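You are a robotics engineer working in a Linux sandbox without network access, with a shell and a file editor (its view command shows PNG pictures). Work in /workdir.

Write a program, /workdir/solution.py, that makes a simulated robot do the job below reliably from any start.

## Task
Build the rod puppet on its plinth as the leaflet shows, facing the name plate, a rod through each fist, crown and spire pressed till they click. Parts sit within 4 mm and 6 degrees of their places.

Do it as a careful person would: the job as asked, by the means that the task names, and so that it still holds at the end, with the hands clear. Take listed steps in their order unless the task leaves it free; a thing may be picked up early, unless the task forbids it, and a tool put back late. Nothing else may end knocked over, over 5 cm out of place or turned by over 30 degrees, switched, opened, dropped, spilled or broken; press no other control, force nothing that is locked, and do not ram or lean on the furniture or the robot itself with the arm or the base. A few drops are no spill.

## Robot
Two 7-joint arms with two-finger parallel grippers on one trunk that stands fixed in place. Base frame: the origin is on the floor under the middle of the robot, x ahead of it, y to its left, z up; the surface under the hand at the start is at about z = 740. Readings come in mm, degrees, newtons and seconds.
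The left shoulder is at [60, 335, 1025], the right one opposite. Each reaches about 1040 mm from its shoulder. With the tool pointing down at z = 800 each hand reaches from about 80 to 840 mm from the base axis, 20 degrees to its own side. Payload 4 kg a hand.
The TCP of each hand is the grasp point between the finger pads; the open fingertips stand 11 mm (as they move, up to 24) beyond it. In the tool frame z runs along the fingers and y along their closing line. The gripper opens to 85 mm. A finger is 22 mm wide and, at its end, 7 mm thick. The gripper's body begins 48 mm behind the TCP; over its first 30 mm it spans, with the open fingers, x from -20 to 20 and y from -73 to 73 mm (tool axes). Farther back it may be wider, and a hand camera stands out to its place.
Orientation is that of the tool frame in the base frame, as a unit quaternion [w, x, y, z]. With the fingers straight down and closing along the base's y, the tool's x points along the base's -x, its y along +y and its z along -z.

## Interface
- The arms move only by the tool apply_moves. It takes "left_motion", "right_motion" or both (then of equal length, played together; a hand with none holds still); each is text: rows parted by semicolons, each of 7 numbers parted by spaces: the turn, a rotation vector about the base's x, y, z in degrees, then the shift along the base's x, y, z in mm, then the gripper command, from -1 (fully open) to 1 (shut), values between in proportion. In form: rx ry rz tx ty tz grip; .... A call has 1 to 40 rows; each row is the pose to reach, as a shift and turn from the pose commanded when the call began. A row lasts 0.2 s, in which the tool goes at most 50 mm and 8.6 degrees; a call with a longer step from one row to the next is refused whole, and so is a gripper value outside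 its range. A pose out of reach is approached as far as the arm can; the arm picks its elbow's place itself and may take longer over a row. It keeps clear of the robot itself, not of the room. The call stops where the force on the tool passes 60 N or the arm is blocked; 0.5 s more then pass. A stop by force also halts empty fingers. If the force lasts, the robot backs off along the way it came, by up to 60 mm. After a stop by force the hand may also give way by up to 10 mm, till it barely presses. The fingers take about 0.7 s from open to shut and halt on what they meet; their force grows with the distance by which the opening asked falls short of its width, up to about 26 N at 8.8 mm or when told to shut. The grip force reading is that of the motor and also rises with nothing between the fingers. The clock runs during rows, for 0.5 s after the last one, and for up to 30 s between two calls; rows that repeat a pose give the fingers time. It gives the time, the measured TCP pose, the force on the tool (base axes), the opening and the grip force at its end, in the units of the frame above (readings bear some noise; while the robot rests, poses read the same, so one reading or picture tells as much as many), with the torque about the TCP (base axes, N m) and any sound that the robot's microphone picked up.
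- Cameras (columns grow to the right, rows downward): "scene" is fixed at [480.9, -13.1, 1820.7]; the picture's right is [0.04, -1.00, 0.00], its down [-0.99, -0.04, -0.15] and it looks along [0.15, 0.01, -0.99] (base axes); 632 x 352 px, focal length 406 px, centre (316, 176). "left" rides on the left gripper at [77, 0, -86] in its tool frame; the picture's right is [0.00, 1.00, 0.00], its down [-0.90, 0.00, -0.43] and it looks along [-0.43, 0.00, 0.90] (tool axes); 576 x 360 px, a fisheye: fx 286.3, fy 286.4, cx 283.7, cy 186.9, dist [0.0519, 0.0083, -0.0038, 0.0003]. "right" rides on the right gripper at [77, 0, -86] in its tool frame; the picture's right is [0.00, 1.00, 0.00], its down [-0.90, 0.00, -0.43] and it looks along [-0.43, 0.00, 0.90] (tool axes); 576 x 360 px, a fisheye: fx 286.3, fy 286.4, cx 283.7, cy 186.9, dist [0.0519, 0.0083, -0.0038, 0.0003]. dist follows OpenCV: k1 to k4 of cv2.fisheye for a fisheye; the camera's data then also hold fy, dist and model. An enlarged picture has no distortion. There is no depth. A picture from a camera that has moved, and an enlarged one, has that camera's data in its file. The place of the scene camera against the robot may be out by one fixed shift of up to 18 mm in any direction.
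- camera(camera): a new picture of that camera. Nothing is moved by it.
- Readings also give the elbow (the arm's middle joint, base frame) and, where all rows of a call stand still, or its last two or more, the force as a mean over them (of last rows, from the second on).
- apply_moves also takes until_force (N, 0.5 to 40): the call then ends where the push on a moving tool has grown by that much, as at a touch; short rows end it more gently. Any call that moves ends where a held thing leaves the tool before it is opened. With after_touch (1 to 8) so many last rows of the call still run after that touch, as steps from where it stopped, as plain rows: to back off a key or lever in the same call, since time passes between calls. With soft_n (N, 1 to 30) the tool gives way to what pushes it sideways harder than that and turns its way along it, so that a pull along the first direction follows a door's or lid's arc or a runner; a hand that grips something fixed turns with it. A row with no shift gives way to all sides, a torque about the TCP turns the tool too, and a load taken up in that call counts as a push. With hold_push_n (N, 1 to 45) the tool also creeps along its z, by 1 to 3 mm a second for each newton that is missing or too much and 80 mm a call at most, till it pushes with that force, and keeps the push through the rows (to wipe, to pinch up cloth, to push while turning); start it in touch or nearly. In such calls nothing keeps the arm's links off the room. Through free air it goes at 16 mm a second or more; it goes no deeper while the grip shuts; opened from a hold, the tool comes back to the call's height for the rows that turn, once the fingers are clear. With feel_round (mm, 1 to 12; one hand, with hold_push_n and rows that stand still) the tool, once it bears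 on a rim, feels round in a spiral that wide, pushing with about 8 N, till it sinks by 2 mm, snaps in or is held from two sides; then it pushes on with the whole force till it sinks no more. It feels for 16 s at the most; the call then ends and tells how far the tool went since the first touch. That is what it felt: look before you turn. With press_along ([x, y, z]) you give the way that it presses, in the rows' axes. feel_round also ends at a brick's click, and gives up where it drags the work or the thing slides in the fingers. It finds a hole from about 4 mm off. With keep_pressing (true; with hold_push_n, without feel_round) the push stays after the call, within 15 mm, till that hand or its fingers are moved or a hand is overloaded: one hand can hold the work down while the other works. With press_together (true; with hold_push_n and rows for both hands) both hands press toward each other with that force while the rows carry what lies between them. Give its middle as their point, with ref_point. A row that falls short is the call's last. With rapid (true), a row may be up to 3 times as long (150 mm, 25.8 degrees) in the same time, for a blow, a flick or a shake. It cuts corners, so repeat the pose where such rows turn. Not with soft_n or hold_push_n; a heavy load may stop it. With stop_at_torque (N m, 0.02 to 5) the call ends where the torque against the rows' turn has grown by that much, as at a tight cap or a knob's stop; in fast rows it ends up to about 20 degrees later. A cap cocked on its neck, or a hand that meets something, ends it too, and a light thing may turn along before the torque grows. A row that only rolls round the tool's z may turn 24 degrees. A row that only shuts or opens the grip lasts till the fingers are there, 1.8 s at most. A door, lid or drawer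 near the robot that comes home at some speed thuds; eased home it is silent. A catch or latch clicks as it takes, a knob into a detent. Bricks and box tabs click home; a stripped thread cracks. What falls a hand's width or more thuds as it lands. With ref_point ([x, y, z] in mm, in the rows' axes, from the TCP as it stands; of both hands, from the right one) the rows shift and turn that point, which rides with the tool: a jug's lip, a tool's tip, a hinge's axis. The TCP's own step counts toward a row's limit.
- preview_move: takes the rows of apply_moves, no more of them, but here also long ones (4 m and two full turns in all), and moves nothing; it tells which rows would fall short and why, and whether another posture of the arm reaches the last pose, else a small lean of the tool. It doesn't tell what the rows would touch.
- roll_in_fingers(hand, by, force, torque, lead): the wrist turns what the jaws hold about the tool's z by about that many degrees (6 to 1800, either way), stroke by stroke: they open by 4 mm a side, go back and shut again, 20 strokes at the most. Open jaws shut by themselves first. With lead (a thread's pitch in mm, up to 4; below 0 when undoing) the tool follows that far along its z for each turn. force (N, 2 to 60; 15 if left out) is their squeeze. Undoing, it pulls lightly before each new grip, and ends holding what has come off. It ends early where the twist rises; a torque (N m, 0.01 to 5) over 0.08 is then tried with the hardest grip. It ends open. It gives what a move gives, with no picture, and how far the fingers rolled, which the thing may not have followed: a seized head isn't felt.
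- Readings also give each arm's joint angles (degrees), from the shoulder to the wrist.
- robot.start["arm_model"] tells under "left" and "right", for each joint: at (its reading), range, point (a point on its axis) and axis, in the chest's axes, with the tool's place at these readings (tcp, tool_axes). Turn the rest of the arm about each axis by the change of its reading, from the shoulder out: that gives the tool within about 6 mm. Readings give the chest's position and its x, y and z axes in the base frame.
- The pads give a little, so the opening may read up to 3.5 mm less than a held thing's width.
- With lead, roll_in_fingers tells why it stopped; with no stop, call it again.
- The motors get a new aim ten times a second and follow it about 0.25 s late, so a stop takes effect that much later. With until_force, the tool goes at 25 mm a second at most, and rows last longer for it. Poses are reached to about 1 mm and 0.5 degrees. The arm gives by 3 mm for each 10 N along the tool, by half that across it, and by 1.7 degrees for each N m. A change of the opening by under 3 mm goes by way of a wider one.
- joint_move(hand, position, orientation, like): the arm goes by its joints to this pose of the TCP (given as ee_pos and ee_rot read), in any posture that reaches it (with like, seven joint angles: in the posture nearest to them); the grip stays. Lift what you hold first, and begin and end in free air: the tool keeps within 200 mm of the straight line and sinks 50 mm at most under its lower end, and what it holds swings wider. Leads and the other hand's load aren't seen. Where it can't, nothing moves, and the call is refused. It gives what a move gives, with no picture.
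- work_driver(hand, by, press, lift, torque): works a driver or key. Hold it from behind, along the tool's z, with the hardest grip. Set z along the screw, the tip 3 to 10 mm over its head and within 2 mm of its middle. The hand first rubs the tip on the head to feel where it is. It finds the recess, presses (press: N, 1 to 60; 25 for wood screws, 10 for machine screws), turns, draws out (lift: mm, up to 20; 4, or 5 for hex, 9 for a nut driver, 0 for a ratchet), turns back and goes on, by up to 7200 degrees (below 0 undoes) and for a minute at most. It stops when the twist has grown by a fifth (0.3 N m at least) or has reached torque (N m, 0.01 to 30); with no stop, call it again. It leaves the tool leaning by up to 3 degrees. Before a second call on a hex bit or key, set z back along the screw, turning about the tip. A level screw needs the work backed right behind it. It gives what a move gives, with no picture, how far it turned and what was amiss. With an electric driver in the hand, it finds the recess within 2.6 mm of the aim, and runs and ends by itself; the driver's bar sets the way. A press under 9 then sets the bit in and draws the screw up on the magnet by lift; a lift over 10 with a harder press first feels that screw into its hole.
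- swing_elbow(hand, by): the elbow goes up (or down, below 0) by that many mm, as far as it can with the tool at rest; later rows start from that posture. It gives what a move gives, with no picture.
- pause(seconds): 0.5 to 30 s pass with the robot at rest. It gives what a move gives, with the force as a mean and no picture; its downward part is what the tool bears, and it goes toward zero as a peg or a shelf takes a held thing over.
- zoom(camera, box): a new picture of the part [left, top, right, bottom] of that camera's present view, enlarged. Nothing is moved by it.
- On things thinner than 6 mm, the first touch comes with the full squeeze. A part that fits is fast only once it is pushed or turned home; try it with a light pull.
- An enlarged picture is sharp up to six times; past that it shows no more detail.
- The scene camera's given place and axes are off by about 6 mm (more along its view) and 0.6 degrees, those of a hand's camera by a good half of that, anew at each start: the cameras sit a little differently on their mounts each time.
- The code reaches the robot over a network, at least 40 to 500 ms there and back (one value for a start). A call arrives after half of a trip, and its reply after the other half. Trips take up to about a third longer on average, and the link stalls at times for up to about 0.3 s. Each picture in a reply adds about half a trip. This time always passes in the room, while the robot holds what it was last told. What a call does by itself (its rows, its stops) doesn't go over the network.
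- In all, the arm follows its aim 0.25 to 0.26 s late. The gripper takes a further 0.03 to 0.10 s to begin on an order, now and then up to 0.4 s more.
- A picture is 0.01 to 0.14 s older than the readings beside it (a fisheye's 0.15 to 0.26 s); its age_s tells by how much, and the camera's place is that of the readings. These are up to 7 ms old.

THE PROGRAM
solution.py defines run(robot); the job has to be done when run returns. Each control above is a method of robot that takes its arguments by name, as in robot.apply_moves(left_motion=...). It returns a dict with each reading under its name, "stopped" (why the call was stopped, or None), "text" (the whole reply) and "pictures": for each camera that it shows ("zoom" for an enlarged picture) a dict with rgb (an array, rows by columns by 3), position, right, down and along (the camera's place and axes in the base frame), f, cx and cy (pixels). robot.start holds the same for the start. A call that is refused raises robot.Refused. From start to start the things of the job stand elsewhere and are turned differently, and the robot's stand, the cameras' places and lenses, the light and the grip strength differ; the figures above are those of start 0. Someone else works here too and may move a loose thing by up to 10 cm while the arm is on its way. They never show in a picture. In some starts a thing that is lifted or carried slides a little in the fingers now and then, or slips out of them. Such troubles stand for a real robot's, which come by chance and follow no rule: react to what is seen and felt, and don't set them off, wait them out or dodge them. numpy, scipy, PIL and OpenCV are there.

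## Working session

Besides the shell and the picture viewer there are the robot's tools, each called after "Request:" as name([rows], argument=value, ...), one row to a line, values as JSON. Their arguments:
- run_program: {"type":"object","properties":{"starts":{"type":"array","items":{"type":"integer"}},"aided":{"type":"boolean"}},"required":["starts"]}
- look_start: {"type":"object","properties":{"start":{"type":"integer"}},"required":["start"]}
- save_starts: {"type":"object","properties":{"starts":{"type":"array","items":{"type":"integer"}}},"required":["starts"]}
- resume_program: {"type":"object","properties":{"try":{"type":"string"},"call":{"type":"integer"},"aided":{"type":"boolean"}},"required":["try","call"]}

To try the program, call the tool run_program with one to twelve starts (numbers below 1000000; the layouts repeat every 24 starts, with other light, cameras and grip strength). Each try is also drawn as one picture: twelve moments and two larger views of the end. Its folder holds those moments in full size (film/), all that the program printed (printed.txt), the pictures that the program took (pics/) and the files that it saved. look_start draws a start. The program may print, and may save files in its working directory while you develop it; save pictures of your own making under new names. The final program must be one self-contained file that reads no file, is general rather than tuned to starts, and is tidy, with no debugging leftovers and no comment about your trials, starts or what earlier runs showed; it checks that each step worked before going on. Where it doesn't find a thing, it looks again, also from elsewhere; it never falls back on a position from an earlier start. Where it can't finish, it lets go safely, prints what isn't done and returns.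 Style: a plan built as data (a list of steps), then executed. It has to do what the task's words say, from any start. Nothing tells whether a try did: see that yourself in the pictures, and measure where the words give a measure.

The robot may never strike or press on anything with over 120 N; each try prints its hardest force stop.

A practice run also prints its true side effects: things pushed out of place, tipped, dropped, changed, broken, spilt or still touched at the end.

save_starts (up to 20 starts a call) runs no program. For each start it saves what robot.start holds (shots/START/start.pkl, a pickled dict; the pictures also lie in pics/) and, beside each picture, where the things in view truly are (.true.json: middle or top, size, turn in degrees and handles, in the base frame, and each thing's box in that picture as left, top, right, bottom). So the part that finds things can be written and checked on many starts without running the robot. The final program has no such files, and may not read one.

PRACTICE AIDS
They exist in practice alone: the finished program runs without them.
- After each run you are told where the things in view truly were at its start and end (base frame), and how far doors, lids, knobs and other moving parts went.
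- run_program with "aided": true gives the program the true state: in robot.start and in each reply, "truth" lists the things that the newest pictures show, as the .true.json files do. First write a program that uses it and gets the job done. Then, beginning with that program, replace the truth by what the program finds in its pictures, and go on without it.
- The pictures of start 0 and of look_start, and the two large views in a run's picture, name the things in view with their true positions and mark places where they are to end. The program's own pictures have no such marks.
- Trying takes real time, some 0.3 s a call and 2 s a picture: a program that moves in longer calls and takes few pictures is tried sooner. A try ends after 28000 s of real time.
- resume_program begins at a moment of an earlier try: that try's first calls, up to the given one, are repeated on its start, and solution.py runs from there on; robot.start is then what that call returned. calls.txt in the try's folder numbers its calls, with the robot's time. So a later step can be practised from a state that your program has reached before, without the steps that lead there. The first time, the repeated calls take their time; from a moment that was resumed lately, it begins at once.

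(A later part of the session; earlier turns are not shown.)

```bash
cd /workdir; ls; ls src dev; wc -l src/*.py dev/*.py; cat dev/build.sh; cat dev/log.sh
```

```text
__pycache__
dev
pics
runs
shots
solution.py
src
start0
dev:
all.py
base.py
build.sh
collect_base.py
collect_survey.py
colour_feat.pkl
colour_rows.pkl
common.py
fake.py
found_15.pkl
found_17.pkl
found_19.pkl
g.py
kin_test.py
lib.py
log.sh
m0.png
m1.png
m1.py
m2.png
m2.py
m3.png
mont.py
ortho.py
rect.py
refine.py
show_parts.py
showpart.py
survey_poses.pkl
t.png
t.py
t1.py
t10.py
t11.py
t12.py
t13.py
t14.py
t15.py
t16.py
t2.png
t2.py
t3.py
t4.py
t5.py
t6.py
t7.py
t8.py
t9.py
t_12.png
t_15.png
t_17.png
t_19.png
tile.py

src:
00_head.py
10_geom.py
20_shapes.py
25_models.py
30_kin.py
40_vision.py
45_search.py
50_room.py
55_hand.py
60_scene.py
65_grasps.py
90_plan.py
95_work.py
    21 src/00_head.py
    85 src/10_geom.py
   169 src/20_shapes.py
   103 src/25_models.py
    76 src/30_kin.py
   358 src/40_vision.py
   155 src/45_search.py
    79 src/50_room.py
   265 src/55_hand.py
   188 src/60_scene.py
   144 src/65_grasps.py
    47 src/90_plan.py
   406 src/95_work.py
  1729 dev/all.py
    55 dev/base.py
    50 dev/collect_base.py
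    32 dev/collect_survey.py
    58 dev/common.py
    21 dev/fake.py
    34 dev/g.py
    10 dev/kin_test.py
    98 dev/lib.py
    16 dev/m1.py
     5 dev/m2.py
    17 dev/mont.py
    16 dev/ortho.py
    26 dev/rect.py
    53 dev/refine.py
    48 dev/show_parts.py
    12 dev/showpart.py
    14 dev/t.py
    13 dev/t1.py
    16 dev/t10.py
     4 dev/t11.py
    35 dev/t12.py
    10 dev/t13.py
    17 dev/t14.py
     5 dev/t15.py
     7 dev/t16.py
     6 dev/t2.py
    21 dev/t3.py
    24 dev/t4.py
    18 dev/t5.py
    18 dev/t6.py
    21 dev/t7.py
    13 dev/t8.py
    25 dev/t9.py
    15 dev/tile.py
  4658 total
#!/bin/bash
# usage: dev/build.sh [tail.py ...]
cd /workdir; cat src/*.py "$@" > solution.py; python3 -m py_compile solution.py && wc -l solution.py
#!/bin/bash
# usage: dev/log.sh START [tail lines] [width]
d=$(ls -d /workdir/runs/*_start$1 | tail -1); grep -v -e ' zoom' -e ' pause' -e ' camera' $d/log.txt | sed -E 's/(joint_move [a-z]+) \[[^]]*\] \[[^]]*\]/\1/; s/\.0([],])/\1/g; s/([0-9]\.[0-9])[0-9]{2}/\1/g; s/the force on the tool changed by as much as was asked[^}]*/TOUCH/; s/apply_moves/mv/; s/joint_move/jm/' | tail -${2:-20} | cut -c1-${3:-200}
```

```bash
cd /workdir; cat src/00_head.py src/10_geom.py src/20_shapes.py
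```

```text
"""Builds the rod puppet on its plinth, in the order of the leaflet.

The job is the list PLAN at the end of this file.  Every step finds its part by fitting a model of
it to pictures of the hand cameras, plans a grasp that is clear and in reach at both ends, lines the
part up under the eyes of both hands, feels it home and checks in new pictures that it sits.

Lengths are in mm, angles in degrees, forces in N.  A pose is a 4 x 4 matrix.
"""
import contextlib
import itertools
import math
from dataclasses import dataclass, field
from functools import cached_property, lru_cache

import cv2
import numpy as np
from scipy import ndimage
from scipy.sparse.csgraph import dijkstra
from scipy.spatial import ConvexHull
from scipy.spatial.transform import Rotation


# ---------------------------------------------------------------------------------------- geometry

X, Y, Z = np.eye(3)
norm = np.linalg.norm


def unit(v):
    v = np.asarray(v, float)
    return v / np.sqrt(np.einsum("...i,...i->...", v, v) + 1e-24)[..., None]


def rot(vector):
    """Rotation matrices of rotation vectors."""
    return Rotation.from_rotvec(vector, degrees=True).as_matrix()


def rotvec(matrix):
    return Rotation.from_matrix(matrix).as_rotvec(degrees=True)


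def pose(position=(0, 0, 0), rotation=np.eye(3)):
    position, rotation = np.asarray(position, float), np.asarray(rotation, float)
    T = np.zeros(np.broadcast_shapes(position.shape[:-1], rotation.shape[:-2]) + (4, 4))
    T[..., :3, :3], T[..., :3, 3], T[..., 3, 3] = rotation, position, 1
    return T


def inv(T):
    back = np.swapaxes(T[..., :3, :3], -1, -2)
    return pose(-(back @ T[..., :3, 3:])[..., 0], back)


def place(T, points):
    """Points of a frame in the outer frame; a stack of poses gives a stack of results."""
    points = np.asarray(points, float)
    shift = T[..., :3, 3] if points.ndim == 1 else T[..., None, :3, 3]
    return points @ np.swapaxes(T[..., :3, :3], -1, -2) + shift


def shifted(T, by):
    return pose(T[..., :3, 3] + by, T[..., :3, :3])


def turned(T, vector, about):
    """The pose turned by a rotation vector about a point."""
    R = rot(vector)
    return pose(about - R @ about, R) @ T


def axes_from(z, y):
    """Rotations with this z axis and a y axis as near to y as can be."""
    z = unit(z)
    x = unit(np.cross(y, z))
    return np.stack([x, np.cross(z, x), z * np.ones_like(x)], -1)


def swing(a, b):
    """The shortest rotation vector that turns direction a into direction b."""
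    across = np.cross(a, b)
    if norm(across) < 1e-9:
        across = 1e-9 * np.cross(a, [0.6, 0.48, 0.64])
    return across / norm(across) * math.degrees(math.atan2(norm(across), np.dot(a, b)))


def angle(a, b):
    return np.degrees(np.arccos(np.clip(np.sum(unit(a) * unit(b), -1), -1, 1)))


def heading(azimuth, elevation=0.0):
    a, e = np.radians(azimuth), np.radians(elevation)
    return np.stack(np.broadcast_arrays(np.cos(e) * np.cos(a), np.cos(e) * np.sin(a), np.sin(e)), -1)


def between(A, B, shares):
    """Poses on the straight way from A to B."""
    shares = np.asarray(shares, float)[:, None]
    turn = rot(shares * rotvec(B[:3, :3] @ A[:3, :3].T))
    return pose(A[:3, 3] + shares * (B[:3, 3] - A[:3, 3]), turn @ A[:3, :3])


def gap(A, B):
    """Distance and angle between two poses."""
    return norm(A[:3, 3] - B[:3, 3]), norm(rotvec(A[:3, :3] @ B[:3, :3].T))


# ------------------------------------------------------------------------------- models of the things

TABLE_Z = 740.0
BLUE, WOOD, RED, GOLD, GREEN, WHITE, BLACK, BROWN, CANE, SEEN = (1 << i for i in range(10))

_angles = np.linspace(0, 2 * np.pi, 48, endpoint=False)
CIRCLE = np.stack([np.cos(_angles), np.sin(_angles)], 1)
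SQUARE = np.array([[1, 1], [-1, 1], [-1, -1], [1, -1.0]])


def stack(section, levels, colour, at=np.eye(4)):
    """A solid of scaled copies of a section.  A level is (z, half width[, half depth[, y]]).  The colour
    is one for all, one for each band between levels, or a function of x, y and z."""
    levels = np.array([(*level, level[-1], 0)[:4] if len(level) == 2 else (*level, 0)[:4] for level in levels], float)
    levels = np.vstack([levels[0] * [1, 0, 0, 1], levels, levels[-1] * [1, 0, 0, 1]])
    rings = levels[:, None, :1] * Z + levels[:, None, 3:] * Y + (section * levels[:, None, 1:3]) @ [X, Y]
    if callable(colour):
        return place(at, rings), colour(*np.moveaxis(rings[:-1] + rings[1:], -1, 0) / 2)
    bands = np.pad(np.broadcast_to(colour, len(levels) - 3), 1, "edge")
    return place(at, rings), np.repeat(bands[:, None], len(section), 1)


def lathe(levels, colour, x=0.0, y=0.0):
    return stack(CIRCLE, levels, colour, pose([x, y, 0]))


def block(x, y, half_x, half_y, bottom, top, colour):
    return stack(SQUARE, [(bottom, half_x, half_y), (top, half_x, half_y)], colour, pose([x, y, 0]))


def limb(a, b, radius_a, radius_b, colour):
    """A tapered rod with round ends."""
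    a, b = np.array(a, float), np.array(b, float)
    arc = np.radians([80, 60, 40, 20, 0])
    levels = [(-radius_a * np.sin(t), radius_a * np.cos(t)) for t in arc]
    levels += [(norm(b - a) + radius_b * np.sin(t), radius_b * np.cos(t)) for t in arc[::-1]]
    return stack(CIRCLE[::2], levels, colour, pose(a, rot(swing(Z, unit(b - a)))))


def flat_below(solid):
    return np.maximum(solid[0], [-np.inf, -np.inf, 0]), solid[1]


def drum(bottom, top, radius, fillet):
    """Levels of a cylinder with rounded rims."""
    arc = np.radians([0, 30, 60, 90])
    return ([(bottom + fillet * (1 - np.cos(t)), radius - fillet * (1 - np.sin(t))) for t in arc]
            + [(top - fillet * (1 - np.cos(t)), radius - fillet * (1 - np.sin(t))) for t in arc[::-1]])


def tenon(half_x, half_y, length, colour=WOOD):
    return stack(SQUARE, [(-length, half_x - 1, half_y - 1), (2 - length, half_x, half_y), (1, half_x, half_y)], colour)


def hole(section, x, y, z, half_x, half_y=None, facing=1):
    """The rim of a hole in a level face that looks up (1) or down (-1)."""
    rim = np.c_[section * [half_x, half_y or half_x] + [x, y], np.full(len(section), z)]
    return np.vstack([rim, rim[:1]]), np.tile(facing * Z, (len(rim), 1))


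def paint(solid, spots):
    """A painted line on an upright solid of round section, through spots given as (degrees from its front, z)."""
    rings = solid[0][1:-1]
    spots = np.vstack([np.linspace(a, b, 4, endpoint=False) for a, b in zip(spots, spots[1:])] + [spots[-1]])
    cells = [np.interp(spots[:, 1], rings[:, 0, 2], np.arange(len(rings))), (spots[:, 0] - 90) / 7.5]
    line = np.stack([ndimage.map_coordinates(rings[..., k], cells, order=1, mode="grid-wrap") for k in range(3)], 1)
    return line, unit(line[1:] * [1, 1, 0])


class Shape:
    """A rigid thing's edges, coloured surface and distance field, in its own frame."""

    def __init__(self, solids, lines=(), cell=1.0):
        self.solids, self.lines, self.cell = solids, lines, cell
        corners = np.vstack([rings.reshape(-1, 3) for rings, _ in solids])
        self.low, self.high = corners.min(0), corners.max(0)
        self.centre = (self.low + self.high) / 2
        self.radius = norm(corners - self.centre, axis=1).max()
        self.round = all(np.ptp(norm(rings[..., :2], axis=-1), axis=1).max() < 1e-6 and rings.shape[1] > 4
                         for rings, _ in solids)
        self.landmarks = np.outer([self.low[2], self.high[2]], Z) if self.round else corners[::len(corners) // 11]

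    @staticmethod
    def _faces(rings):
        after = np.roll(rings, -1, 1)
        return np.cross(after[1:] - rings[:-1], rings[1:] - after[:-1]) / 2

    @cached_property
    def edges(self):
        """Short pieces of edge: middle, run, the normals of both faces, whether it shows as a line
        inside the outline, and its colour."""
        found = []

        def add(a, b, n1, n2, colour, painted):
            colour, painted = (np.broadcast_to(v, a.shape[:-1]).ravel() for v in (colour, painted))
            a, b, n1, n2 = (v.reshape(-1, 3) for v in (a, b, n1, n2))
            bend = np.sum(n1 * n2, 1)
            keep = ((bend < 0.9999) | painted) & (norm(b - a, axis=1) > 1e-3)
            found.append(np.c_[a, b, n1, n2, (bend < 0.72) | painted, colour][keep])

        for rings, colours in self.solids:
            normals = unit(self._faces(rings))
            add(rings[1:-1], np.roll(rings, -1, 1)[1:-1], normals[:-1], normals[1:],
                colours[:-1] | colours[1:], (colours[:-1] & colours[1:] == 0).all(1, keepdims=True))
            add(rings[:-1], rings[1:], np.roll(normals, 1, 1), normals, colours, False)
        for line, normals in self.lines:
            add(line[:-1], line[1:], normals, normals, 0, True)
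        found = np.vstack(found)
        counts = np.ceil(norm(found[:, 3:6] - found[:, :3], axis=1) / self.cell).astype(int)
        share = np.concatenate([(np.arange(n) + 0.5) for n in counts])[:, None]
        found = np.repeat(found, counts, 0)
        run = (found[:, 3:6] - found[:, :3]) / np.repeat(counts, counts)[:, None]
        return (found[:, :3] + share * run, run, found[:, 6:9], found[:, 9:12],
                found[:, 12] > 0, found[:, 13].astype(int))

    @cached_property
    def _skin(self):
        """Random points, normals and colours, evenly and densely spread over every solid."""
        rng, rows = np.random.default_rng(0), []
        for rings, colours in self.solids:
            faces = self._faces(rings)
            area = norm(faces, axis=-1)
            picks = rng.choice(area.size, int(area.sum() * 9 / self.cell ** 2), p=area.ravel() / area.sum())
            i, j = np.divmod(picks, area.shape[1])
            k = (j + 1) % area.shape[1]
            w0, w1 = (norm(rings[n, k] - rings[n, j], axis=1) for n in (i, i + 1))
            r, s = rng.random((2, len(i)))
            t = (r * (w0 + w1) / (w0 + np.sqrt(w0 ** 2 + r * (w1 ** 2 - w0 ** 2))))[:, None]
            near, far = ((1 - s[:, None]) * rings[n, j] + s[:, None] * rings[n, k] for n in (i, i + 1))
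            rows.append(np.c_[(1 - t) * near + t * far, unit(faces[i, j]), colours[i, j]])
        return rng.permutation(np.vstack(rows))

    @cached_property
    def _field(self):
        origin = self.low - 12 * self.cell
        size = np.ceil((self.high - origin) / self.cell).astype(int) + 13
        points = self._skin[:, :3]
        cells = tuple(np.rint((points - origin) / self.cell).astype(int).T)
        owner = np.full(size, -1, np.int32)
        owner[cells] = np.arange(len(points))
        nearest = owner[tuple(ndimage.distance_transform_edt(owner < 0, return_distances=False, return_indices=True))]
        grid = origin + self.cell * np.moveaxis(np.indices(size), 0, -1)
        distance = norm(grid - points[nearest], axis=-1)
        distance[owner >= 0] = 0
        inside = ndimage.binary_erosion(ndimage.binary_fill_holes(owner >= 0), np.ones((3, 3, 3)))
        return origin, np.where(inside, -distance - self.cell, distance).astype(np.float32)

    def distance(self, points):
        """Distance of points from the surface; negative inside."""
        origin, values = self._field
        cells = np.clip(np.rint((points - origin) / self.cell), 0, np.array(values.shape) - 1).astype(int)
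        near = values[cells[..., 0], cells[..., 1], cells[..., 2]]
        beyond = norm(points - origin - cells * self.cell, axis=-1)
        return np.where(beyond > self.cell, np.hypot(near, beyond) + 0.3 * np.minimum(near, beyond), near)

    @cached_property
    def surface(self):
        """Points, normals and colours of the outer surface, in random order."""
        skin = self._skin[:20000]
        skin = skin[self.distance(skin[:, :3]) > -0.5]
        return skin[:, :3], skin[:, 3:6], skin[:, 6].astype(int)

    @cached_property
    def cloud(self):
        """Surface points about 4 mm apart."""
        points = self.surface[0]
        return points[np.unique(np.rint(points / (4 * self.cell)), axis=0, return_index=True)[1]]
```

```bash
cd /workdir; cat src/25_models.py src/30_kin.py
```

```text
# The puppet's frame has its origin on the plinth at the centre hole and its back towards +y.  A part's
# origin is where it rests on the part below: the foot of its bore or the root of its tenon.

SHOULDER, ELBOW, FIST = np.array([28, 0, 53.2]), np.array([44, 0, -30.0]), np.array([0, -50, 0.0])
WING_SLOT = np.array([0, 30, 39.8])
TRAY_HEIGHT = 20.0

PLINTH = Shape([block(0, -14, 98, 66, -30, 0, BROWN), block(0, -80, 28, 0.4, -23.5, -6.5, GOLD | CANE | BLACK)],
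               [hole(CIRCLE, 0, 0, 0, 5.4), hole(CIRCLE, 72, -50, 0, 3.5), hole(CIRCLE, -72, -50, 0, 3.5)], cell=2)

CENTRE_ROD = Shape([lathe([(0, 3.4), (3, 4.9), (221, 4.9), (224, 3.4)], CANE)])

HAND_ROD = Shape([lathe([(0, 1.5), (3, 3), (179, 3)], CANE),
                  lathe([(177.3, 4.2), (179.2, 6.5), (196.7, 6.5), (201, 3)], RED)])

SKIRT = Shape([lathe([(0, 33), (2, 34), (30, 29.5), (93, 20.1), (95, 19.3)], WHITE | WOOD | CANE)],
              [hole(CIRCLE, 0, 0, 95, 5.6), hole(CIRCLE, 0, 0, 0, 5.6, facing=-1)])

BELT = Shape([lathe([(0, 19.1), (2, 21.1), (12, 21.1), (14, 19.1)], RED)],
             [hole(CIRCLE, 0, 0, 14, 5.4), hole(CIRCLE, 0, 0, 0, 5.4, facing=-1)])

COLLAR = Shape([lathe([(0, 16.2), (0.7, 16.8), (8, 16.8), (11, 13)], GOLD)],
               [hole(CIRCLE, 0, 0, 11, 5.4), hole(CIRCLE, 0, 0, 0, 5.4, facing=-1)])

TORSO = Shape([stack(np.sign(CIRCLE) * abs(CIRCLE) ** 0.82,
                     [(0, 17, 13), (8, 16.7, 12.7), (16, 17.8, 12.8), (23, 22.1, 13.7), (29, 27.4, 14.5), (35, 33.9, 15.1),
                      (42, 37.6, 15.3), (48, 37.8, 14.4), (52.5, 37.1, 13.2), (SHOULDER[2], 36.5, 12.6)],
                     lambda x, y, z: np.where((y < 0) & (z - 2 * abs(x) > 22), GREEN | WHITE | GOLD, GREEN)),
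               lathe([(52, 13), (59.3, 13), (60, 12.5)], GREEN | WHITE),
               block(0, 23.5, 10, 13.5, 22, WING_SLOT[2], GREEN)],
              [hole(CIRCLE, 0, 0, 60, 5.4), hole(CIRCLE, 0, 0, 0, 5.4, facing=-1), hole(SQUARE, *WING_SLOT, 6.5, 3.2),
               hole(SQUARE, *SHOULDER, 3.4), hole(SQUARE, *SHOULDER * [-1, 1, 1], 3.4)])

_wing_half = np.array([(13.4, 0), (20.6, 4), (29.3, 11), (35.2, 19), (40.7, 29), (44.3, 39), (45.1, 49), (43.5, 52.3),
                       (41.3, 53.3), (36, 54), (33.4, 58.4), (32.7, 63), (31, 68), (29, 68.9), (24, 68), (16.5, 73),
                       (13.3, 78), (6.7, 86)])
WING = Shape([stack(np.vstack([_wing_half, [0, 92.3], _wing_half[::-1] * [-1, 1]]) - [0, 40],
                    [(-4, 0.975), (-3.7, 0.993), (-2.9, 1), (2.9, 1), (3.7, 0.993), (4, 0.975)],
                    [GOLD | RED | GREEN] + [GOLD] * 3 + [GOLD | RED | GREEN], pose([0, 0, 40], rot(X * 90))),
              tenon(6, 2.5, 14)])


def _hair(x, y, z):
    beyond = np.degrees(np.arctan2(abs(x), -y)) - np.interp(z, [14, 16, 20, 30, 42, 48, 52], [220, 132, 107, 85, 68, 47, -40])
    return np.where(beyond > -8, BLACK, 0) | np.where((beyond < 8) | (z > 56.5), WHITE, 0)


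_skull = stack(CIRCLE, [(0, 9.7), (0.5, 10), (11, 10), (14, 10.2, 12.2, -1.8), (17, 11.1, 14.4, -3), (21, 13.2, 18.4, -1.5),
                        (27, 16, 20.3, 0.8), (34, 17.8, 20.2, 2), (41, 18.2, 19.9, 1), (48, 17.8, 18.9, 0.5),
                        (53, 16.3, 17.5, 0.3), (56, 14.8, 16, 0.1)], _hair)
_features = [[(0, 50.2), (25, 48.5), (47, 48), (60, 45.5), (68, 41), (72, 33), (76, 30)],
             [(102, 27), (107, 20), (132, 16), (180, 15)],
             [(11, 36), (21, 38.3), (32, 39.4), (57, 39.6), (42, 36.3), (27, 35.2), (11, 36)],
             [(0, 22.8), (15, 23), (36, 22.4), (28, 20), (15, 18.6), (0, 18.4)]]
HEAD = Shape([_skull,
              limb([0, -17.8, 37], [0, -24.9, 27.2], 2, 2.4, WHITE),
              *(limb([x, 3.3, 33], [x, 3.3, 26.8], 3, 3, BLACK | GOLD) for x in (-16.6, 16.6)),
              lathe([(55, 4.5), (64, 4.5), (66, 3.2)], WOOD)],
             [hole(CIRCLE, 0, 0, 0, 5.3, facing=-1),
              *(paint(_skull, np.multiply(line, [side, 1])) for side in (-1, 1) for line in _features)])

CROWN = Shape([lathe([(0, 18.5), (1.5, 21), (7, 21), (9.2, 19), (16, 19.4), (22, 18), (27, 13.5), (30, 8.5)],
                     [GOLD] + [GOLD | RED] * 5 + [GOLD]),
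               lathe([(29, 3.5), (37, 3.5), (39, 2.3)], WOOD)],
              [hole(CIRCLE, 0, 0, 0, 4.8, facing=-1)])

SPIRE = Shape([lathe([(0, 9), (10, 9), (12.5, 6.4), (17, 7.4), (24, 4.3), (32, 1.1)], RED)])

UPPER_ARM = Shape([flat_below(limb([0, 0, 4.8], [17.2, 0, 4.4], 7.8, 7, GREEN)),
                   limb([17.2, 0, 4.4], [21.7, 0, -11], 7, 6.2, GREEN),
                   lathe(drum(-17, -11, 7.7, 1), GOLD, x=22.3),
                   limb([23.2, 0, -17], [28.1, 0, -37.7], 6, 6.1, WHITE),
                   limb([28.1, 0, -37.7], [38, 0, -37.7], 6.1, 5.4, WHITE),
                   lathe(drum(ELBOW[2] - 15, ELBOW[2], 8.5, 1.3), WHITE, x=ELBOW[0]),
                   tenon(3, 3, 14)],
                  [hole(SQUARE, *ELBOW, 3.4), hole(SQUARE, *ELBOW - 15 * Z, 3.4, facing=-1)])

FOREARM = Shape([lathe(drum(0, 13, 8, 2), WHITE),
                 limb([0, -2, 6.5], [0, -40, 6.5], 6.3, 4.7, WHITE),
                 stack(CIRCLE, drum(33, 38.7, 6.2, 1), GOLD, pose([0, 0, 6.5], rot(X * 90))),
                 lathe(drum(1.5, 11.5, 9, 2.3), WHITE, y=FIST[1]),
                 *(limb([3.9 * k, -58, 7.2], [4.4 * k, 3.7 * abs(k) - 66.5, 9], 2, 1.5, WHITE) for k in (-1.2, -0.4, 0.4, 1.2)),
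                 tenon(3, 3, 14)],
                [hole(CIRCLE, *FIST + 11.5 * Z, 5.2), hole(CIRCLE, *FIST + 1.5 * Z, 5.2, facing=-1)])

BODY_TRAY = Shape([block(0, 0, 115, 70, 0, TRAY_HEIGHT, WOOD),
                   lathe([(19, 13), (62, 13), (62, 5.6), (TRAY_HEIGHT, 5.6)], WOOD, 85, 42)], cell=2)

LIMB_TRAY = Shape([block(0, 0, 115, 85, 0, TRAY_HEIGHT, WOOD),
                   *(lathe([(19, 10), (59, 10), (59, 3.6), (TRAY_HEIGHT, 3.6)], WOOD, x, 62) for x in (-85, -20)),
                   *(stack(SQUARE, [(19, 7), (top, 7), (top, 3.5), (top - 15, 3.5)], WOOD, pose([x, y, 0]))
                     for x, y, top in ((-85, 0, 37.5), (-25, 0, 37.5), (38, 45, 72), (38, -35, 72)))], cell=1.5)

LEAFLET = Shape([stack(np.array([(0, 0), (210, 0), (150, 263), (0, 6.0)]), [(-210, 1), (210, 1)], WHITE,
                       pose(rotation=np.stack([Y, Z, X], 1)))], cell=5)

# The places for the parts on their trays.
HOMES = {CENTRE_ROD: (BODY_TRAY, [(85, 42, 20)]), TORSO: (BODY_TRAY, [(-61, -37, 20)]),
         WING: (BODY_TRAY, [(-65, 42, 20)]), HEAD: (BODY_TRAY, [(44, -38, 20)]),
         HAND_ROD: (LIMB_TRAY, [(-85, 62, 20), (-20, 62, 20)]),
         FOREARM: (LIMB_TRAY, [(-85, 0, 37.5), (-25, 0, 37.5)]),
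         UPPER_ARM: (LIMB_TRAY, [(38, 45, 72), (38, -35, 72)])}

# -------------------------------------------------------------------------------------- kinematics

UPPER_LINK, LOWER_LINK, WRIST_TO_TCP = 420.8, 314.4, 309.6
SWIVELS = np.arange(-60, 101, 10.0)


def _spin(axis, degrees):
    """Rotations about the y (1) or z (2) axis."""
    c, s = np.cos(np.radians(degrees)), np.sin(np.radians(degrees))
    i, j = (axis + 1) % 3, (axis + 2) % 3
    R = np.zeros(np.shape(degrees) + (3, 3))
    R[..., axis, axis], R[..., i, i], R[..., j, j], R[..., j, i], R[..., i, j] = 1, c, c, s, -s
    return R


def _zyz(R):
    return np.degrees(np.stack([np.arctan2(R[..., 1, 2], R[..., 0, 2]),
                                np.arccos(np.clip(R[..., 2, 2], -1, 1)),
                                np.arctan2(R[..., 2, 1], -R[..., 2, 0])], -1))


def wrap(degrees):
    return (degrees + 180) % 360 - 180


class Chain:
    """An arm as ball shoulder, hinged elbow and ball wrist: near enough to plan postures with."""

    def __init__(self, model, chest):
        points, axes = np.array(model["point"]), np.array(model["axis"])
        self.shoulder = np.array([*points[0, :2], 0.0]) + chest
        self.outward = np.sign(points[0, 1])
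        self.limits = np.array(model["range"])
        along = {0: Z, 2: points[3] - points[1], 4: points[5] - points[3], 6: points[6] - points[5]}
        self.signs = np.array([np.sign(axes[i] @ along[i]) if i in along else 1 for i in range(7)])
        self.flange = np.eye(3)
        bare = self.forward(np.array(model["at"]))[0][:3, :3]
        self.flange = rot(Z * round(rotvec(bare.T @ np.array(model["tool_axes"]).T)[2] / 90) * 90)

    def forward(self, q):
        """Tool pose, elbow and wrist at these joint angles."""
        a = q * self.signs
        R = _spin(2, a[..., 0]) @ _spin(1, a[..., 1]) @ _spin(2, a[..., 2])
        elbow = self.shoulder + UPPER_LINK * R[..., 2]
        R = R @ _spin(1, a[..., 3])
        wrist = elbow + LOWER_LINK * R[..., 2]
        R = R @ _spin(2, a[..., 4]) @ _spin(1, a[..., 5]) @ _spin(2, a[..., 6]) @ self.flange
        return pose(wrist + WRIST_TO_TCP * R[..., 2], R), elbow, wrist

    def postures(self, T):
        """Joint angles [..., posture, 7] for every elbow swivel and either bend of the wrist."""
        T = T[..., None, :, :]
        span = T[..., :3, 3] - WRIST_TO_TCP * T[..., :3, 2] - self.shoulder
        d = np.clip(norm(span, axis=-1, keepdims=True), 150, UPPER_LINK + LOWER_LINK - 0.01)
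        along = unit(span)
        up = unit(Z - along * along[..., 2:])
        side = np.cross(up, along) * self.outward
        foot = (UPPER_LINK ** 2 - LOWER_LINK ** 2 + d ** 2) / (2 * d)
        swivel = np.radians(SWIVELS)[:, None]
        elbow = foot * along + np.sqrt(UPPER_LINK ** 2 - foot ** 2) * (np.cos(swivel) * up + np.sin(swivel) * side)
        fore = d * along - elbow
        hinge = np.cross(elbow, fore)
        wrist = _zyz(np.swapaxes(axes_from(fore, hinge), -1, -2) @ T[..., :3, :3] @ self.flange.T)
        q = np.concatenate([_zyz(axes_from(elbow, hinge)), angle(elbow, fore)[..., None], wrist], -1)
        flipped = q * [1, 1, 1, 1, 1, -1, 1] + [0, 0, 0, 0, 180, 0, 180]
        return wrap(np.concatenate([q, flipped], -2) * self.signs)

    def strain(self, q):
        """0 for an easy posture, growing towards joint limits and singular postures; inf past them."""
        room = np.minimum(q - self.limits[:, 0], self.limits[:, 1] - q)
        cost = np.sum(np.clip(1 - room / [25, 20, 25, 30, 30, 20, 30], 0, None) ** 2, -1) * 3
        cost += 4 * np.clip(1 - abs(q[..., 5]) / 40, 0, None) ** 2 + 3 * np.clip(1 - q[..., 1] / 25, 0, None) ** 2
        cost += 2 * (q[..., 4] / 150) ** 4
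        return np.where(room.min(-1) < 5, np.inf, cost)
```

```bash
cd /workdir; cat src/40_vision.py
```

```text
# ------------------------------------------------------------------------------------------ vision

@dataclass(eq=False)
class Body:
    """A thing in the room; its pose is None while it isn't known."""
    name: str
    shape: Shape
    pose: np.ndarray = None

    @property
    def centre(self):
        return place(self.pose, self.shape.centre)

    def distance(self, points):
        return self.shape.distance((points - self.pose[:3, 3]) @ self.pose[:3, :3])


def camera_pose(picture):
    R = np.stack([picture["right"], picture["down"], picture["along"]], 1)
    return pose(picture["position"], Rotation.from_matrix(R).as_matrix())


def to_pixels(lens, eye, points):
    """Pixel indices of points in a camera with this lens at this pose."""
    T = inv(eye).astype(points.dtype)
    x, y, z = T[:3, :3] @ points.reshape(-1, 3).T + T[:3, 3:]
    if lens.get("model") == "fisheye":
        r = np.sqrt(x * x + y * y + 1e-12)
        t = np.arctan2(r, z)
        k1, k2, k3, k4 = map(float, lens["dist"])
        s = np.minimum(t, 1.5) ** 2
        scale = t * (1 + s * (k1 + s * (k2 + s * (k3 + s * k4)))) / r
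    else:
        scale = 1 / np.maximum(z, 1e-3)
    return np.stack([lens["cx"] - 0.5 + lens["f"] * x * scale,
                     lens["cy"] - 0.5 + lens.get("fy", lens["f"]) * y * scale], -1).reshape(*points.shape[:-1], 2)


# Each colour as a line from its lit to its shaded look: log red/green, log green/blue and log
# brightness, all against those of the table top.
PALETTE = [(BLUE, (0, 0, 0.2), (0.03, 0.03, -0.7)), (WOOD, (0.26, 0.37, 0.55), (0.33, 0.5, -0.4)),
           (RED, (0.55, 0.11, 0.35), (1.0, 0.16, -0.2)), (RED, (0.9, 0.12, -0.9), (1.35, 0.25, -0.3)),
           (GOLD, (0.31, 0.62, 0.45), (0.42, 1.3, 0)), (GOLD, (0.38, 0.8, -0.4), (0.5, 1.3, -0.5)),
           (GREEN, (-0.08, 0.22, -0.1), (-0.28, 0.4, -0.6)), (GREEN, (-0.18, 0.35, -0.8), (0.12, 0.56, -0.9)),
           (WHITE, (0.16, 0.17, 0.75), (0.27, 0.35, -0.15)), (BLACK, (0.17, 0.12, -0.45), (0.22, 0.2, -1.4)),
           (BROWN, (0.48, 0.3, 0), (0.64, 0.6, -0.4)), (BROWN, (0.55, 0.35, -0.7), (0.7, 0.55, -1.1)),
           (CANE, (0.28, 0.48, 0.4), (0.37, 0.7, -0.5))]


def tone(rgb):
    r, g, b = np.moveaxis(np.log(np.asarray(rgb, np.float32) + 8), -1, 0)
    return np.stack([r - g, g - b, (r + g + b) / 3], -1)


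def colour_table(table_tone):
    """For every rgb // 4, the colours that it may be under the light that gives the table this tone."""
    scale = np.array([0.05, 0.07, 0.3], np.float32)
    tones = (tone(np.indices((64,) * 3).reshape(3, -1).T * 4 + 1.5) - table_tone.astype(np.float32)) / scale
    misses = []
    for _, lit, shaded in PALETTE:
        start, run = np.float32(lit) / scale, np.float32(np.subtract(shaded, lit)) / scale
        misses.append(norm(tones - start - np.clip((tones - start) @ run / (run @ run), 0, 1)[:, None] * run, axis=1))
    likely = np.array(misses) < np.minimum(np.min(misses, 0) + 0.7, 5)
    bits = np.array([colour for colour, _, _ in PALETTE], np.uint16)[:, None]
    return (np.bitwise_or.reduce(likely * bits) | np.uint16(SEEN)).reshape(64, 64, 64)


class View:
    """A picture with its camera and the spheres of the robot that stood in its way."""

    def __init__(self, picture, camera, screens):
        self.lens, self.rgb, self.camera = picture, picture["rgb"], camera
        self.size = np.array(self.rgb.shape[1::-1])
        self.given = camera_pose(picture)
        self.pose = self.given @ camera.correction
        corner = angle(self.ray([-0.5, -0.5]), self.ray(self.size / 2)) + 8
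        rays = screens[:, :3] - self.eye
        spans = np.degrees(np.arcsin(np.minimum(screens[:, 3] / norm(rays, axis=1), 1)))
        self.screens = screens[angle(rays, self.ray(self.size / 2)) < corner + spans]

    @property
    def eye(self):
        return self.pose[:3, 3]

    def ray(self, pixel):
        """The rough direction in which a pixel looks."""
        offset = (np.asarray(pixel) - [self.lens["cx"], self.lens["cy"]]) / self.lens["f"]
        depth = norm(offset) / np.tan(norm(offset) + 1e-9) if self.lens.get("model") == "fisheye" else 1
        return self.pose[:3, :3] @ unit([*offset, depth + 1e-9])

    def project(self, points):
        return to_pixels(self.lens, self.pose, points)

    def holds(self, pixels, border=0):
        inside = (pixels >= border) & (pixels <= self.size - 1 - border)
        return inside[..., 0] & inside[..., 1]

    def table_tones(self):
        spots = np.stack(np.meshgrid(np.arange(520, 880, 12), np.arange(-520, 450, 12), TABLE_Z), -1).reshape(-1, 3)
        pixels = np.rint(self.project(spots)).astype(int)
        columns, rows = pixels[self.holds(pixels)].T
        return tone(self.rgb[rows, columns])

    @cached_property
    def colours(self):
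        """The colours that each pixel may be; 0 where the robot covers it."""
        r, g, b = np.moveaxis(cv2.GaussianBlur(self.rgb, (0, 0), 0.7) // 4, -1, 0)
        colours = self.camera.colour_table[r, g, b]
        for x, y, z, radius in self.screens:
            ray = np.array([x, y, z]) - self.eye
            if angle(ray, self.pose[:3, 2]) + math.degrees(radius / norm(ray)) < 80:
                rim = self.project(np.array([x, y, z]) + 1.1 * radius * CIRCLE[::4] @ axes_from(ray, [0.6, 0.48, 0.64]).T[:2])
                cv2.fillConvexPoly(colours, np.rint(rim).astype(np.int32), 0)
        return colours

    def colours_without(self, bodies):
        """The pixels' colours, but 0 where one of these bodies accounts for them.  Wood only loses
        its colour, as other things may lie on it."""
        covered = np.zeros(self.colours.shape, np.uint16)
        for body in bodies:
            for rings, colours in body.shape.solids:
                corners, own = place(body.pose, rings.reshape(-1, 3)), int(np.bitwise_or.reduce(colours, None))
                if angle(corners - self.eye, self.pose[:3, 2]).max() < 80:
                    hull = cv2.convexHull(np.rint(self.project(corners)).astype(np.int32))
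                    x, y, width, height = cv2.boundingRect(hull)
                    patch = covered[max(y - 3, 0):max(y + height + 3, 0), max(x - 3, 0):max(x + width + 3, 0)]
                    if patch.size:
                        solid, hull = np.zeros_like(patch), hull - [max(x - 3, 0), max(y - 3, 0)]
                        patch |= cv2.polylines(cv2.fillConvexPoly(solid, hull, own), [hull], True, own, 4)
        wooden = covered & (WOOD | BROWN)
        return (self.colours & ~wooden) * (self.colours & (covered ^ wooden) == 0)


def sample(image, pixels):
    """The image's values at the nearest pixels; 0 outside."""
    flat = np.clip(pixels, -9, 2000).astype(np.float32).reshape(-1, pixels.shape[-2], 2)
    return np.concatenate([cv2.remap(image, flat[i:i + 30000], None, cv2.INTER_NEAREST)
                           for i in range(0, len(flat), 30000)]).reshape(pixels.shape[:-1])


def hidden(points, eye, bodies, screens, graze=0.1):
    """Which of the points a body or a sphere (x, y, z, radius) hides from the eye."""
    rays, length = unit(eye - points), norm(eye - points, axis=1)
    covered = np.zeros(len(points), bool)
    if len(screens):
        centres = screens[:, :3] - eye
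        along = -rays @ centres.T
        covered = np.any((np.sum(centres ** 2, 1) - along ** 2 < screens[:, 3] ** 2)
                         & (along > 0) & (along < length[:, None] + 0.5 * screens[:, 3]), 1)
    for body in bodies:
        centre, reach = body.centre - eye, body.shape.radius + graze
        along = length + rays @ centre
        live = np.flatnonzero(~covered & (along > -reach) & (centre @ centre - (rays @ centre) ** 2 < reach ** 2))
        gone = np.maximum(along[live] - reach, 0)
        while len(live):
            free = body.distance(points[live] + gone[:, None] * rays[live])
            hit = free < graze
            covered[live[hit]] = True
            gone = gone + np.maximum(free, 0.7 * body.shape.cell)
            on = ~hit & (gone < np.minimum(along[live] + reach, length[live]))
            live, gone = live[on], gone[on]
    return covered


def outline(body, view, bodies, count=350):
    """Points on the edges of a body that show in a view, their outward normals across the line of
    sight, their colours, and the length of edge that each stands for."""
    middle, run, n1, n2, line, colour = body.shape.edges
    sight = unit(place(inv(body.pose), view.eye) - middle)
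    a, b = np.einsum("ij,ij->i", n1, sight), np.einsum("ij,ij->i", n2, sight)
    rim = a * b < 0
    pick = np.flatnonzero(rim | line & (np.minimum(a, b) > 0.02))
    pick = pick[view.holds(view.project(place(body.pose, middle[pick])), 4)]
    if len(pick) < 5:
        return (), (), (), 0
    length = np.cumsum(norm(np.cross(run[pick], sight[pick]), axis=1))
    pick = pick[np.unique(np.searchsorted(length, (np.arange(count) + 0.5) * length[-1] / count))]
    outward = unit(n1[pick] + n2[pick])
    across = unit(np.cross(run[pick], sight[pick]))
    across *= np.where(np.sum(across * outward, 1) < 0, -1, 1)[:, None]
    off = np.where(rim[pick, None], across, outward + 0.5 * sight[pick]) * 1.5 * body.shape.cell
    seen = pick[keep := ~hidden(place(body.pose, middle[pick] + off), view.eye, bodies, view.screens)]
    return (place(body.pose, middle[seen]), across[keep] @ body.pose[:3, :3].T,
            np.where(rim[seen], colour[seen], 0), length[-1] / len(pick))


GAMMA = 1.8
LIGHT = (np.arange(256, dtype=np.float32) / 255) ** GAMMA


def smooth(rows, width):
    return cv2.GaussianBlur(rows, (2 * math.ceil(2.5 * width) + 1, 1), width, borderType=cv2.BORDER_REPLICATE)


class Probe:
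    """The edge strengths of a picture along short lines across a body's outline."""
    SAMPLES = 81

    def __init__(self, body, view, bodies, reach):
        self.points, self.normals, colours, self.piece = outline(body, view, bodies)
        if not len(self.points):
            return
        self.pixels, self.rim = view.project(self.points), colours > 0
        self.across = view.project(self.points + self.normals) - self.pixels
        run = unit(view.project(self.points + np.cross(self.normals, unit(view.eye - self.points))) - self.pixels)
        pixel = 1 / np.median(norm(self.across, axis=1))
        self.blur = max(0.15, 0.8 * pixel)
        self.offsets = np.linspace(-1, 1, self.SAMPLES) * (max(reach, 4 * self.blur) + 3 * self.blur)
        self.step = self.offsets[1] - self.offsets[0]
        lines = self.pixels[:, None] + self.offsets[:, None] * self.across[:, None]
        light = sum(LIGHT[cv2.remap(view.rgb, (lines + k * run[:, None]).astype(np.float32), None, cv2.INTER_LINEAR,
                                    borderMode=cv2.BORDER_REPLICATE)] for k in (-2.2, -0.7, 0.7, 2.2)) / 4
        width = max(1.2 * pixel / self.step, 0.8)
        slope = np.gradient(smooth(light, width), axis=1) * 2.5 * math.hypot(width, 0.9 * pixel / self.step)
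        r, g, b = np.moveaxis(slope / (GAMMA * (smooth(light, 4 * width) + 0.05)), -1, 0)
        self.slope = np.sqrt(((r + g + b) / 3) ** 2 + 0.45 * ((r - g) ** 2 + (g - b) ** 2 + (b - r) ** 2))
        self.strength = self.slope / (self.slope + 0.12)
        own = (sample(view.colours, lines) & colours[:, None] > 0).astype(np.float32)
        span = max(1, round(1.5 * self.blur / self.step))
        own = np.pad(ndimage.uniform_filter1d(own, 2 * span + 1, axis=1), ((0, 0), (2 * span, 2 * span)), "edge")
        within, without = own[:, :self.SAMPLES], own[:, -self.SAMPLES:]
        self.fitting = np.where(colours[:, None] > 0, 0.25 + 0.75 * within * (1 - 0.5 * without), 0.7)

    def levers(self, about):
        """How far each point moves along its normal for a shift (mm) and a turn (degrees)."""
        return np.c_[self.normals, np.radians(np.cross(self.points - about, self.normals))]

    def peaks(self, width):
        """For each line the offset and strength of the likeliest edge."""
        s = self.slope
        is_peak = (s[:, 1:-1] >= s[:, :-2]) & (s[:, 1:-1] > s[:, 2:])
        merit = is_peak * (self.strength * self.fitting)[:, 1:-1] / (1 + (self.offsets[1:-1] / width) ** 2)
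        rows, k = np.arange(len(s)), merit.argmax(1) + 1
        a, b, c = s[rows, k - 1], s[rows, k], s[rows, k + 1]
        offset = self.offsets[k] + self.step * np.clip((a - c) / (2 * np.minimum(a - 2 * b + c, -1e-9)), -1, 1)
        trust = np.clip((b - 0.025) / 0.1, 0, 1) * np.minimum(1.6 * self.fitting[rows, k], 1)
        return offset, trust * is_peak[rows, k - 1]


@dataclass
class Fit:
    """How well a fitted body matches the pictures: the share of its outline that lies on edges, the
    length of outline in sight, and the information on its shift and turn about its centre.  'errors'
    are its rows of a square root of the covariance of all that was fitted together."""
    match: float
    length: float
    information: np.ndarray
    errors: np.ndarray
    centre: np.ndarray

    def errors_at(self, point):
        return self.errors[:3] + lever(point - self.centre) @ self.errors[3:]


def lever(arm):
    """The matrix that tells how a small turn moves the end of an arm."""
    return np.radians(np.cross(np.eye(3), arm)).T


def nudged(T, change, about):
    return shifted(turned(T, change[3:], about), change[:3])


def spread(shift, turn, axes=np.eye(3), arm=np.zeros(3)):
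    """A square root of the covariance of a shift and a turn whose deviations lie along these axes,
    for a centre that lies at the end of an arm from the pivot."""
    return np.block([[axes * shift, lever(arm) @ axes * turn], [np.zeros((3, 3)), axes * turn]])


def _coarse(bodies, views, everything, root, rng):
    """The shift and turn within a spread by which the bodies' outlines gather the most edge."""
    reach = float(np.clip(2.5 * (norm(root[:3], 2) + 0.012 * bodies[0].shape.radius * norm(root[3:], 2)), 2, 12))
    probes = [p for body in bodies for view in views if len((p := Probe(body, view, everything, reach)).points)]
    if not probes:
        return np.zeros(6)
    levers = np.vstack([p.levers(bodies[0].centre) / p.step for p in probes]) @ root
    strength = np.vstack([p.strength * p.fitting for p in probes])
    strength -= strength.mean(1, keepdims=True)
    strength[:, [0, -1]] = 0
    rows = np.arange(len(levers))[::max(1, len(levers) // 300)]
    tries = rng.normal(size=(1500, 6)) * rng.uniform(0.1, 1.2, (1500, 1))
    for blur, jitter in ((4, 0.35), (3, 0.2), (2, 0.1), (1, 0.05), (0.7, 0)):
        columns = np.clip(tries @ levers[rows].T + Probe.SAMPLES / 2, 0, Probe.SAMPLES - 1).astype(int)
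        soft = smooth(ndimage.maximum_filter1d(strength[rows], int(blur + 1), axis=1), blur)
        score = soft[np.arange(len(rows)), columns].mean(1) - 0.002 * np.sum(tries ** 2, 1)
        best = tries[np.argsort(-score)[:25]]
        tries = np.vstack([best, np.repeat(best, 30, 0) + jitter * rng.normal(size=(750, 6))])
    return root @ best[0]


def fit(spreads, views, others=(), play=0.5):
    """Fits the poses of bodies, each within its spread, to the edges in the views.  Every camera may
    be out of place by about the play, so that bodies seen together are placed truly against each other,
    and every outline may be swollen by about the blur."""
    bodies = list(spreads)
    everything = bodies + [b for b in others if b not in spreads]
    rng = np.random.default_rng(0)
    movers = bodies + list(views)
    pivots = [b.shape.centre for b in bodies] + [np.zeros(3)] * len(views)
    roots = [*spreads.values()] + [spread(play, 0.14 * play)] * len(views)
    starts, blocks = [m.pose for m in movers], np.arange(6 * len(movers)).reshape(-1, 6)
    for share in (1, 0.35):
        for body in bodies:
            body.pose = nudged(body.pose, _coarse([body], views, everything, spreads[body] * share, rng), body.centre)
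        for view in views if play > 1 else ():
            root = spread([play, play, 0], 0, axes_from(bodies[0].centre - view.eye, view.pose[:3, 1]))
            view.pose = shifted(view.pose, -_coarse(bodies, [view], everything, root * share, rng)[:3])
    for width in (1.0, 0.6, 0.4, 0.3):
        H, g, tally = np.zeros((blocks.size,) * 2), np.zeros(blocks.size), np.zeros((len(bodies), 2))
        for mover, pivot, root, start, own in zip(movers, pivots, roots, starts, blocks):
            drift = np.r_[place(mover.pose, pivot) - place(start, pivot), rotvec(mover.pose[:3, :3] @ start[:3, :3].T)]
            H[np.ix_(own, own)] = np.linalg.inv(root @ root.T)
            g[own] = -H[np.ix_(own, own)] @ drift
        for (i, body), (k, view) in itertools.product(enumerate(bodies), enumerate(views, len(bodies))):
            probe = Probe(body, view, everything, 3 * width)
            if len(probe.points):
                tolerance = max(width, 1.5 * probe.blur)
                offset, trust = probe.peaks(tolerance)
                J = np.zeros((len(offset), len(g)))
                J[:, blocks[i]], J[:, blocks[k]] = probe.levers(body.centre), -probe.levers(view.eye)
                weight = trust / (1 + (offset / tolerance) ** 2) ** 2 * probe.piece / 6 / probe.blur ** 2
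                swell, firmness = weight * probe.rim, weight @ probe.rim + probe.blur ** -2
                H += J.T @ (J * weight[:, None]) - np.outer(swell @ J, swell @ J) / firmness
                g += J.T @ (offset * weight) - (swell @ J) * (swell @ offset) / firmness
                tally[i] += probe.piece * np.array([np.sum(trust * (abs(offset) < 0.3 + 1.5 * probe.blur)), len(trust)])
        for mover, pivot, change in zip(movers, pivots, np.linalg.solve(H, g).reshape(-1, 6)):
            mover.pose = nudged(mover.pose, change, place(mover.pose, pivot))
    for view, start in zip(views, starts[len(bodies):]):
        view.fitted, view.pose = view.pose, start
    errors = np.linalg.cholesky(np.linalg.inv(H))
    return {body: Fit(on_edges / max(length, 1e-9), length, H[np.ix_(own, own)], errors[own], body.centre)
            for body, (on_edges, length), own in zip(bodies, tally, blocks)}


def calibrate(body, sightings):
    """Sets the cameras' corrections and the pose of a level body so that they agree best with
    sightings, each a view and the pose and fit that the body had in that view alone."""
    cameras = list(dict.fromkeys(view.camera for view, _, _ in sightings))
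    sigmas = np.r_[100, 100, 1.5, 0.1, 0.1, 30, np.tile(np.repeat([4, 0.5], 3), len(cameras))]
    prior = np.r_[0, 0, TABLE_Z - body.shape.low[2] - body.pose[2, 3], swing(body.pose[:3, 2], Z), np.concatenate(
        [np.r_[-c.correction[:3, 3], -rotvec(c.correction[:3, :3])] for c in cameras])]
    rows = []
    for view, seen, found in sightings:
        J, R, sight = np.zeros((6, len(sigmas))), view.pose[:3, :3], body.centre - view.eye
        k = 6 + 6 * cameras.index(view.camera)
        J[:, :6], J[:, k:k + 6] = np.eye(6), -spread(1, 1, R, sight)
        miss = np.r_[place(seen, body.shape.centre) - body.centre, rotvec(seen[:3, :3] @ body.pose[:3, :3].T)]
        bias = spread(norm(sight) * np.array([5e-4, 5e-4, 3e-3]), [0.4, 0.4, 0.06], axes_from(sight, R[:, 1]))
        rows.append((J, miss, np.linalg.inv(np.linalg.inv(found.information) + bias @ bias.T)))
    change, trust = None, np.ones(len(rows))
    for _ in range(6):
        H = np.diag(sigmas ** -2.0) + sum(t * J.T @ W @ J for t, (J, _, W) in zip(trust, rows))
        change = np.linalg.solve(H, prior / sigmas ** 2 + sum(t * J.T @ W @ miss for t, (J, miss, W) in zip(trust, rows)))
        trust = np.array([1 / (1 + (J @ change - miss) @ W @ (J @ change - miss) / 12) for J, miss, W in rows])
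    body.pose = nudged(body.pose, change[:6], body.centre)
    for camera, own in zip(cameras, change[6:].reshape(-1, 6)):
        camera.correction = camera.correction @ pose(own[:3], rot(own[3:]))
```

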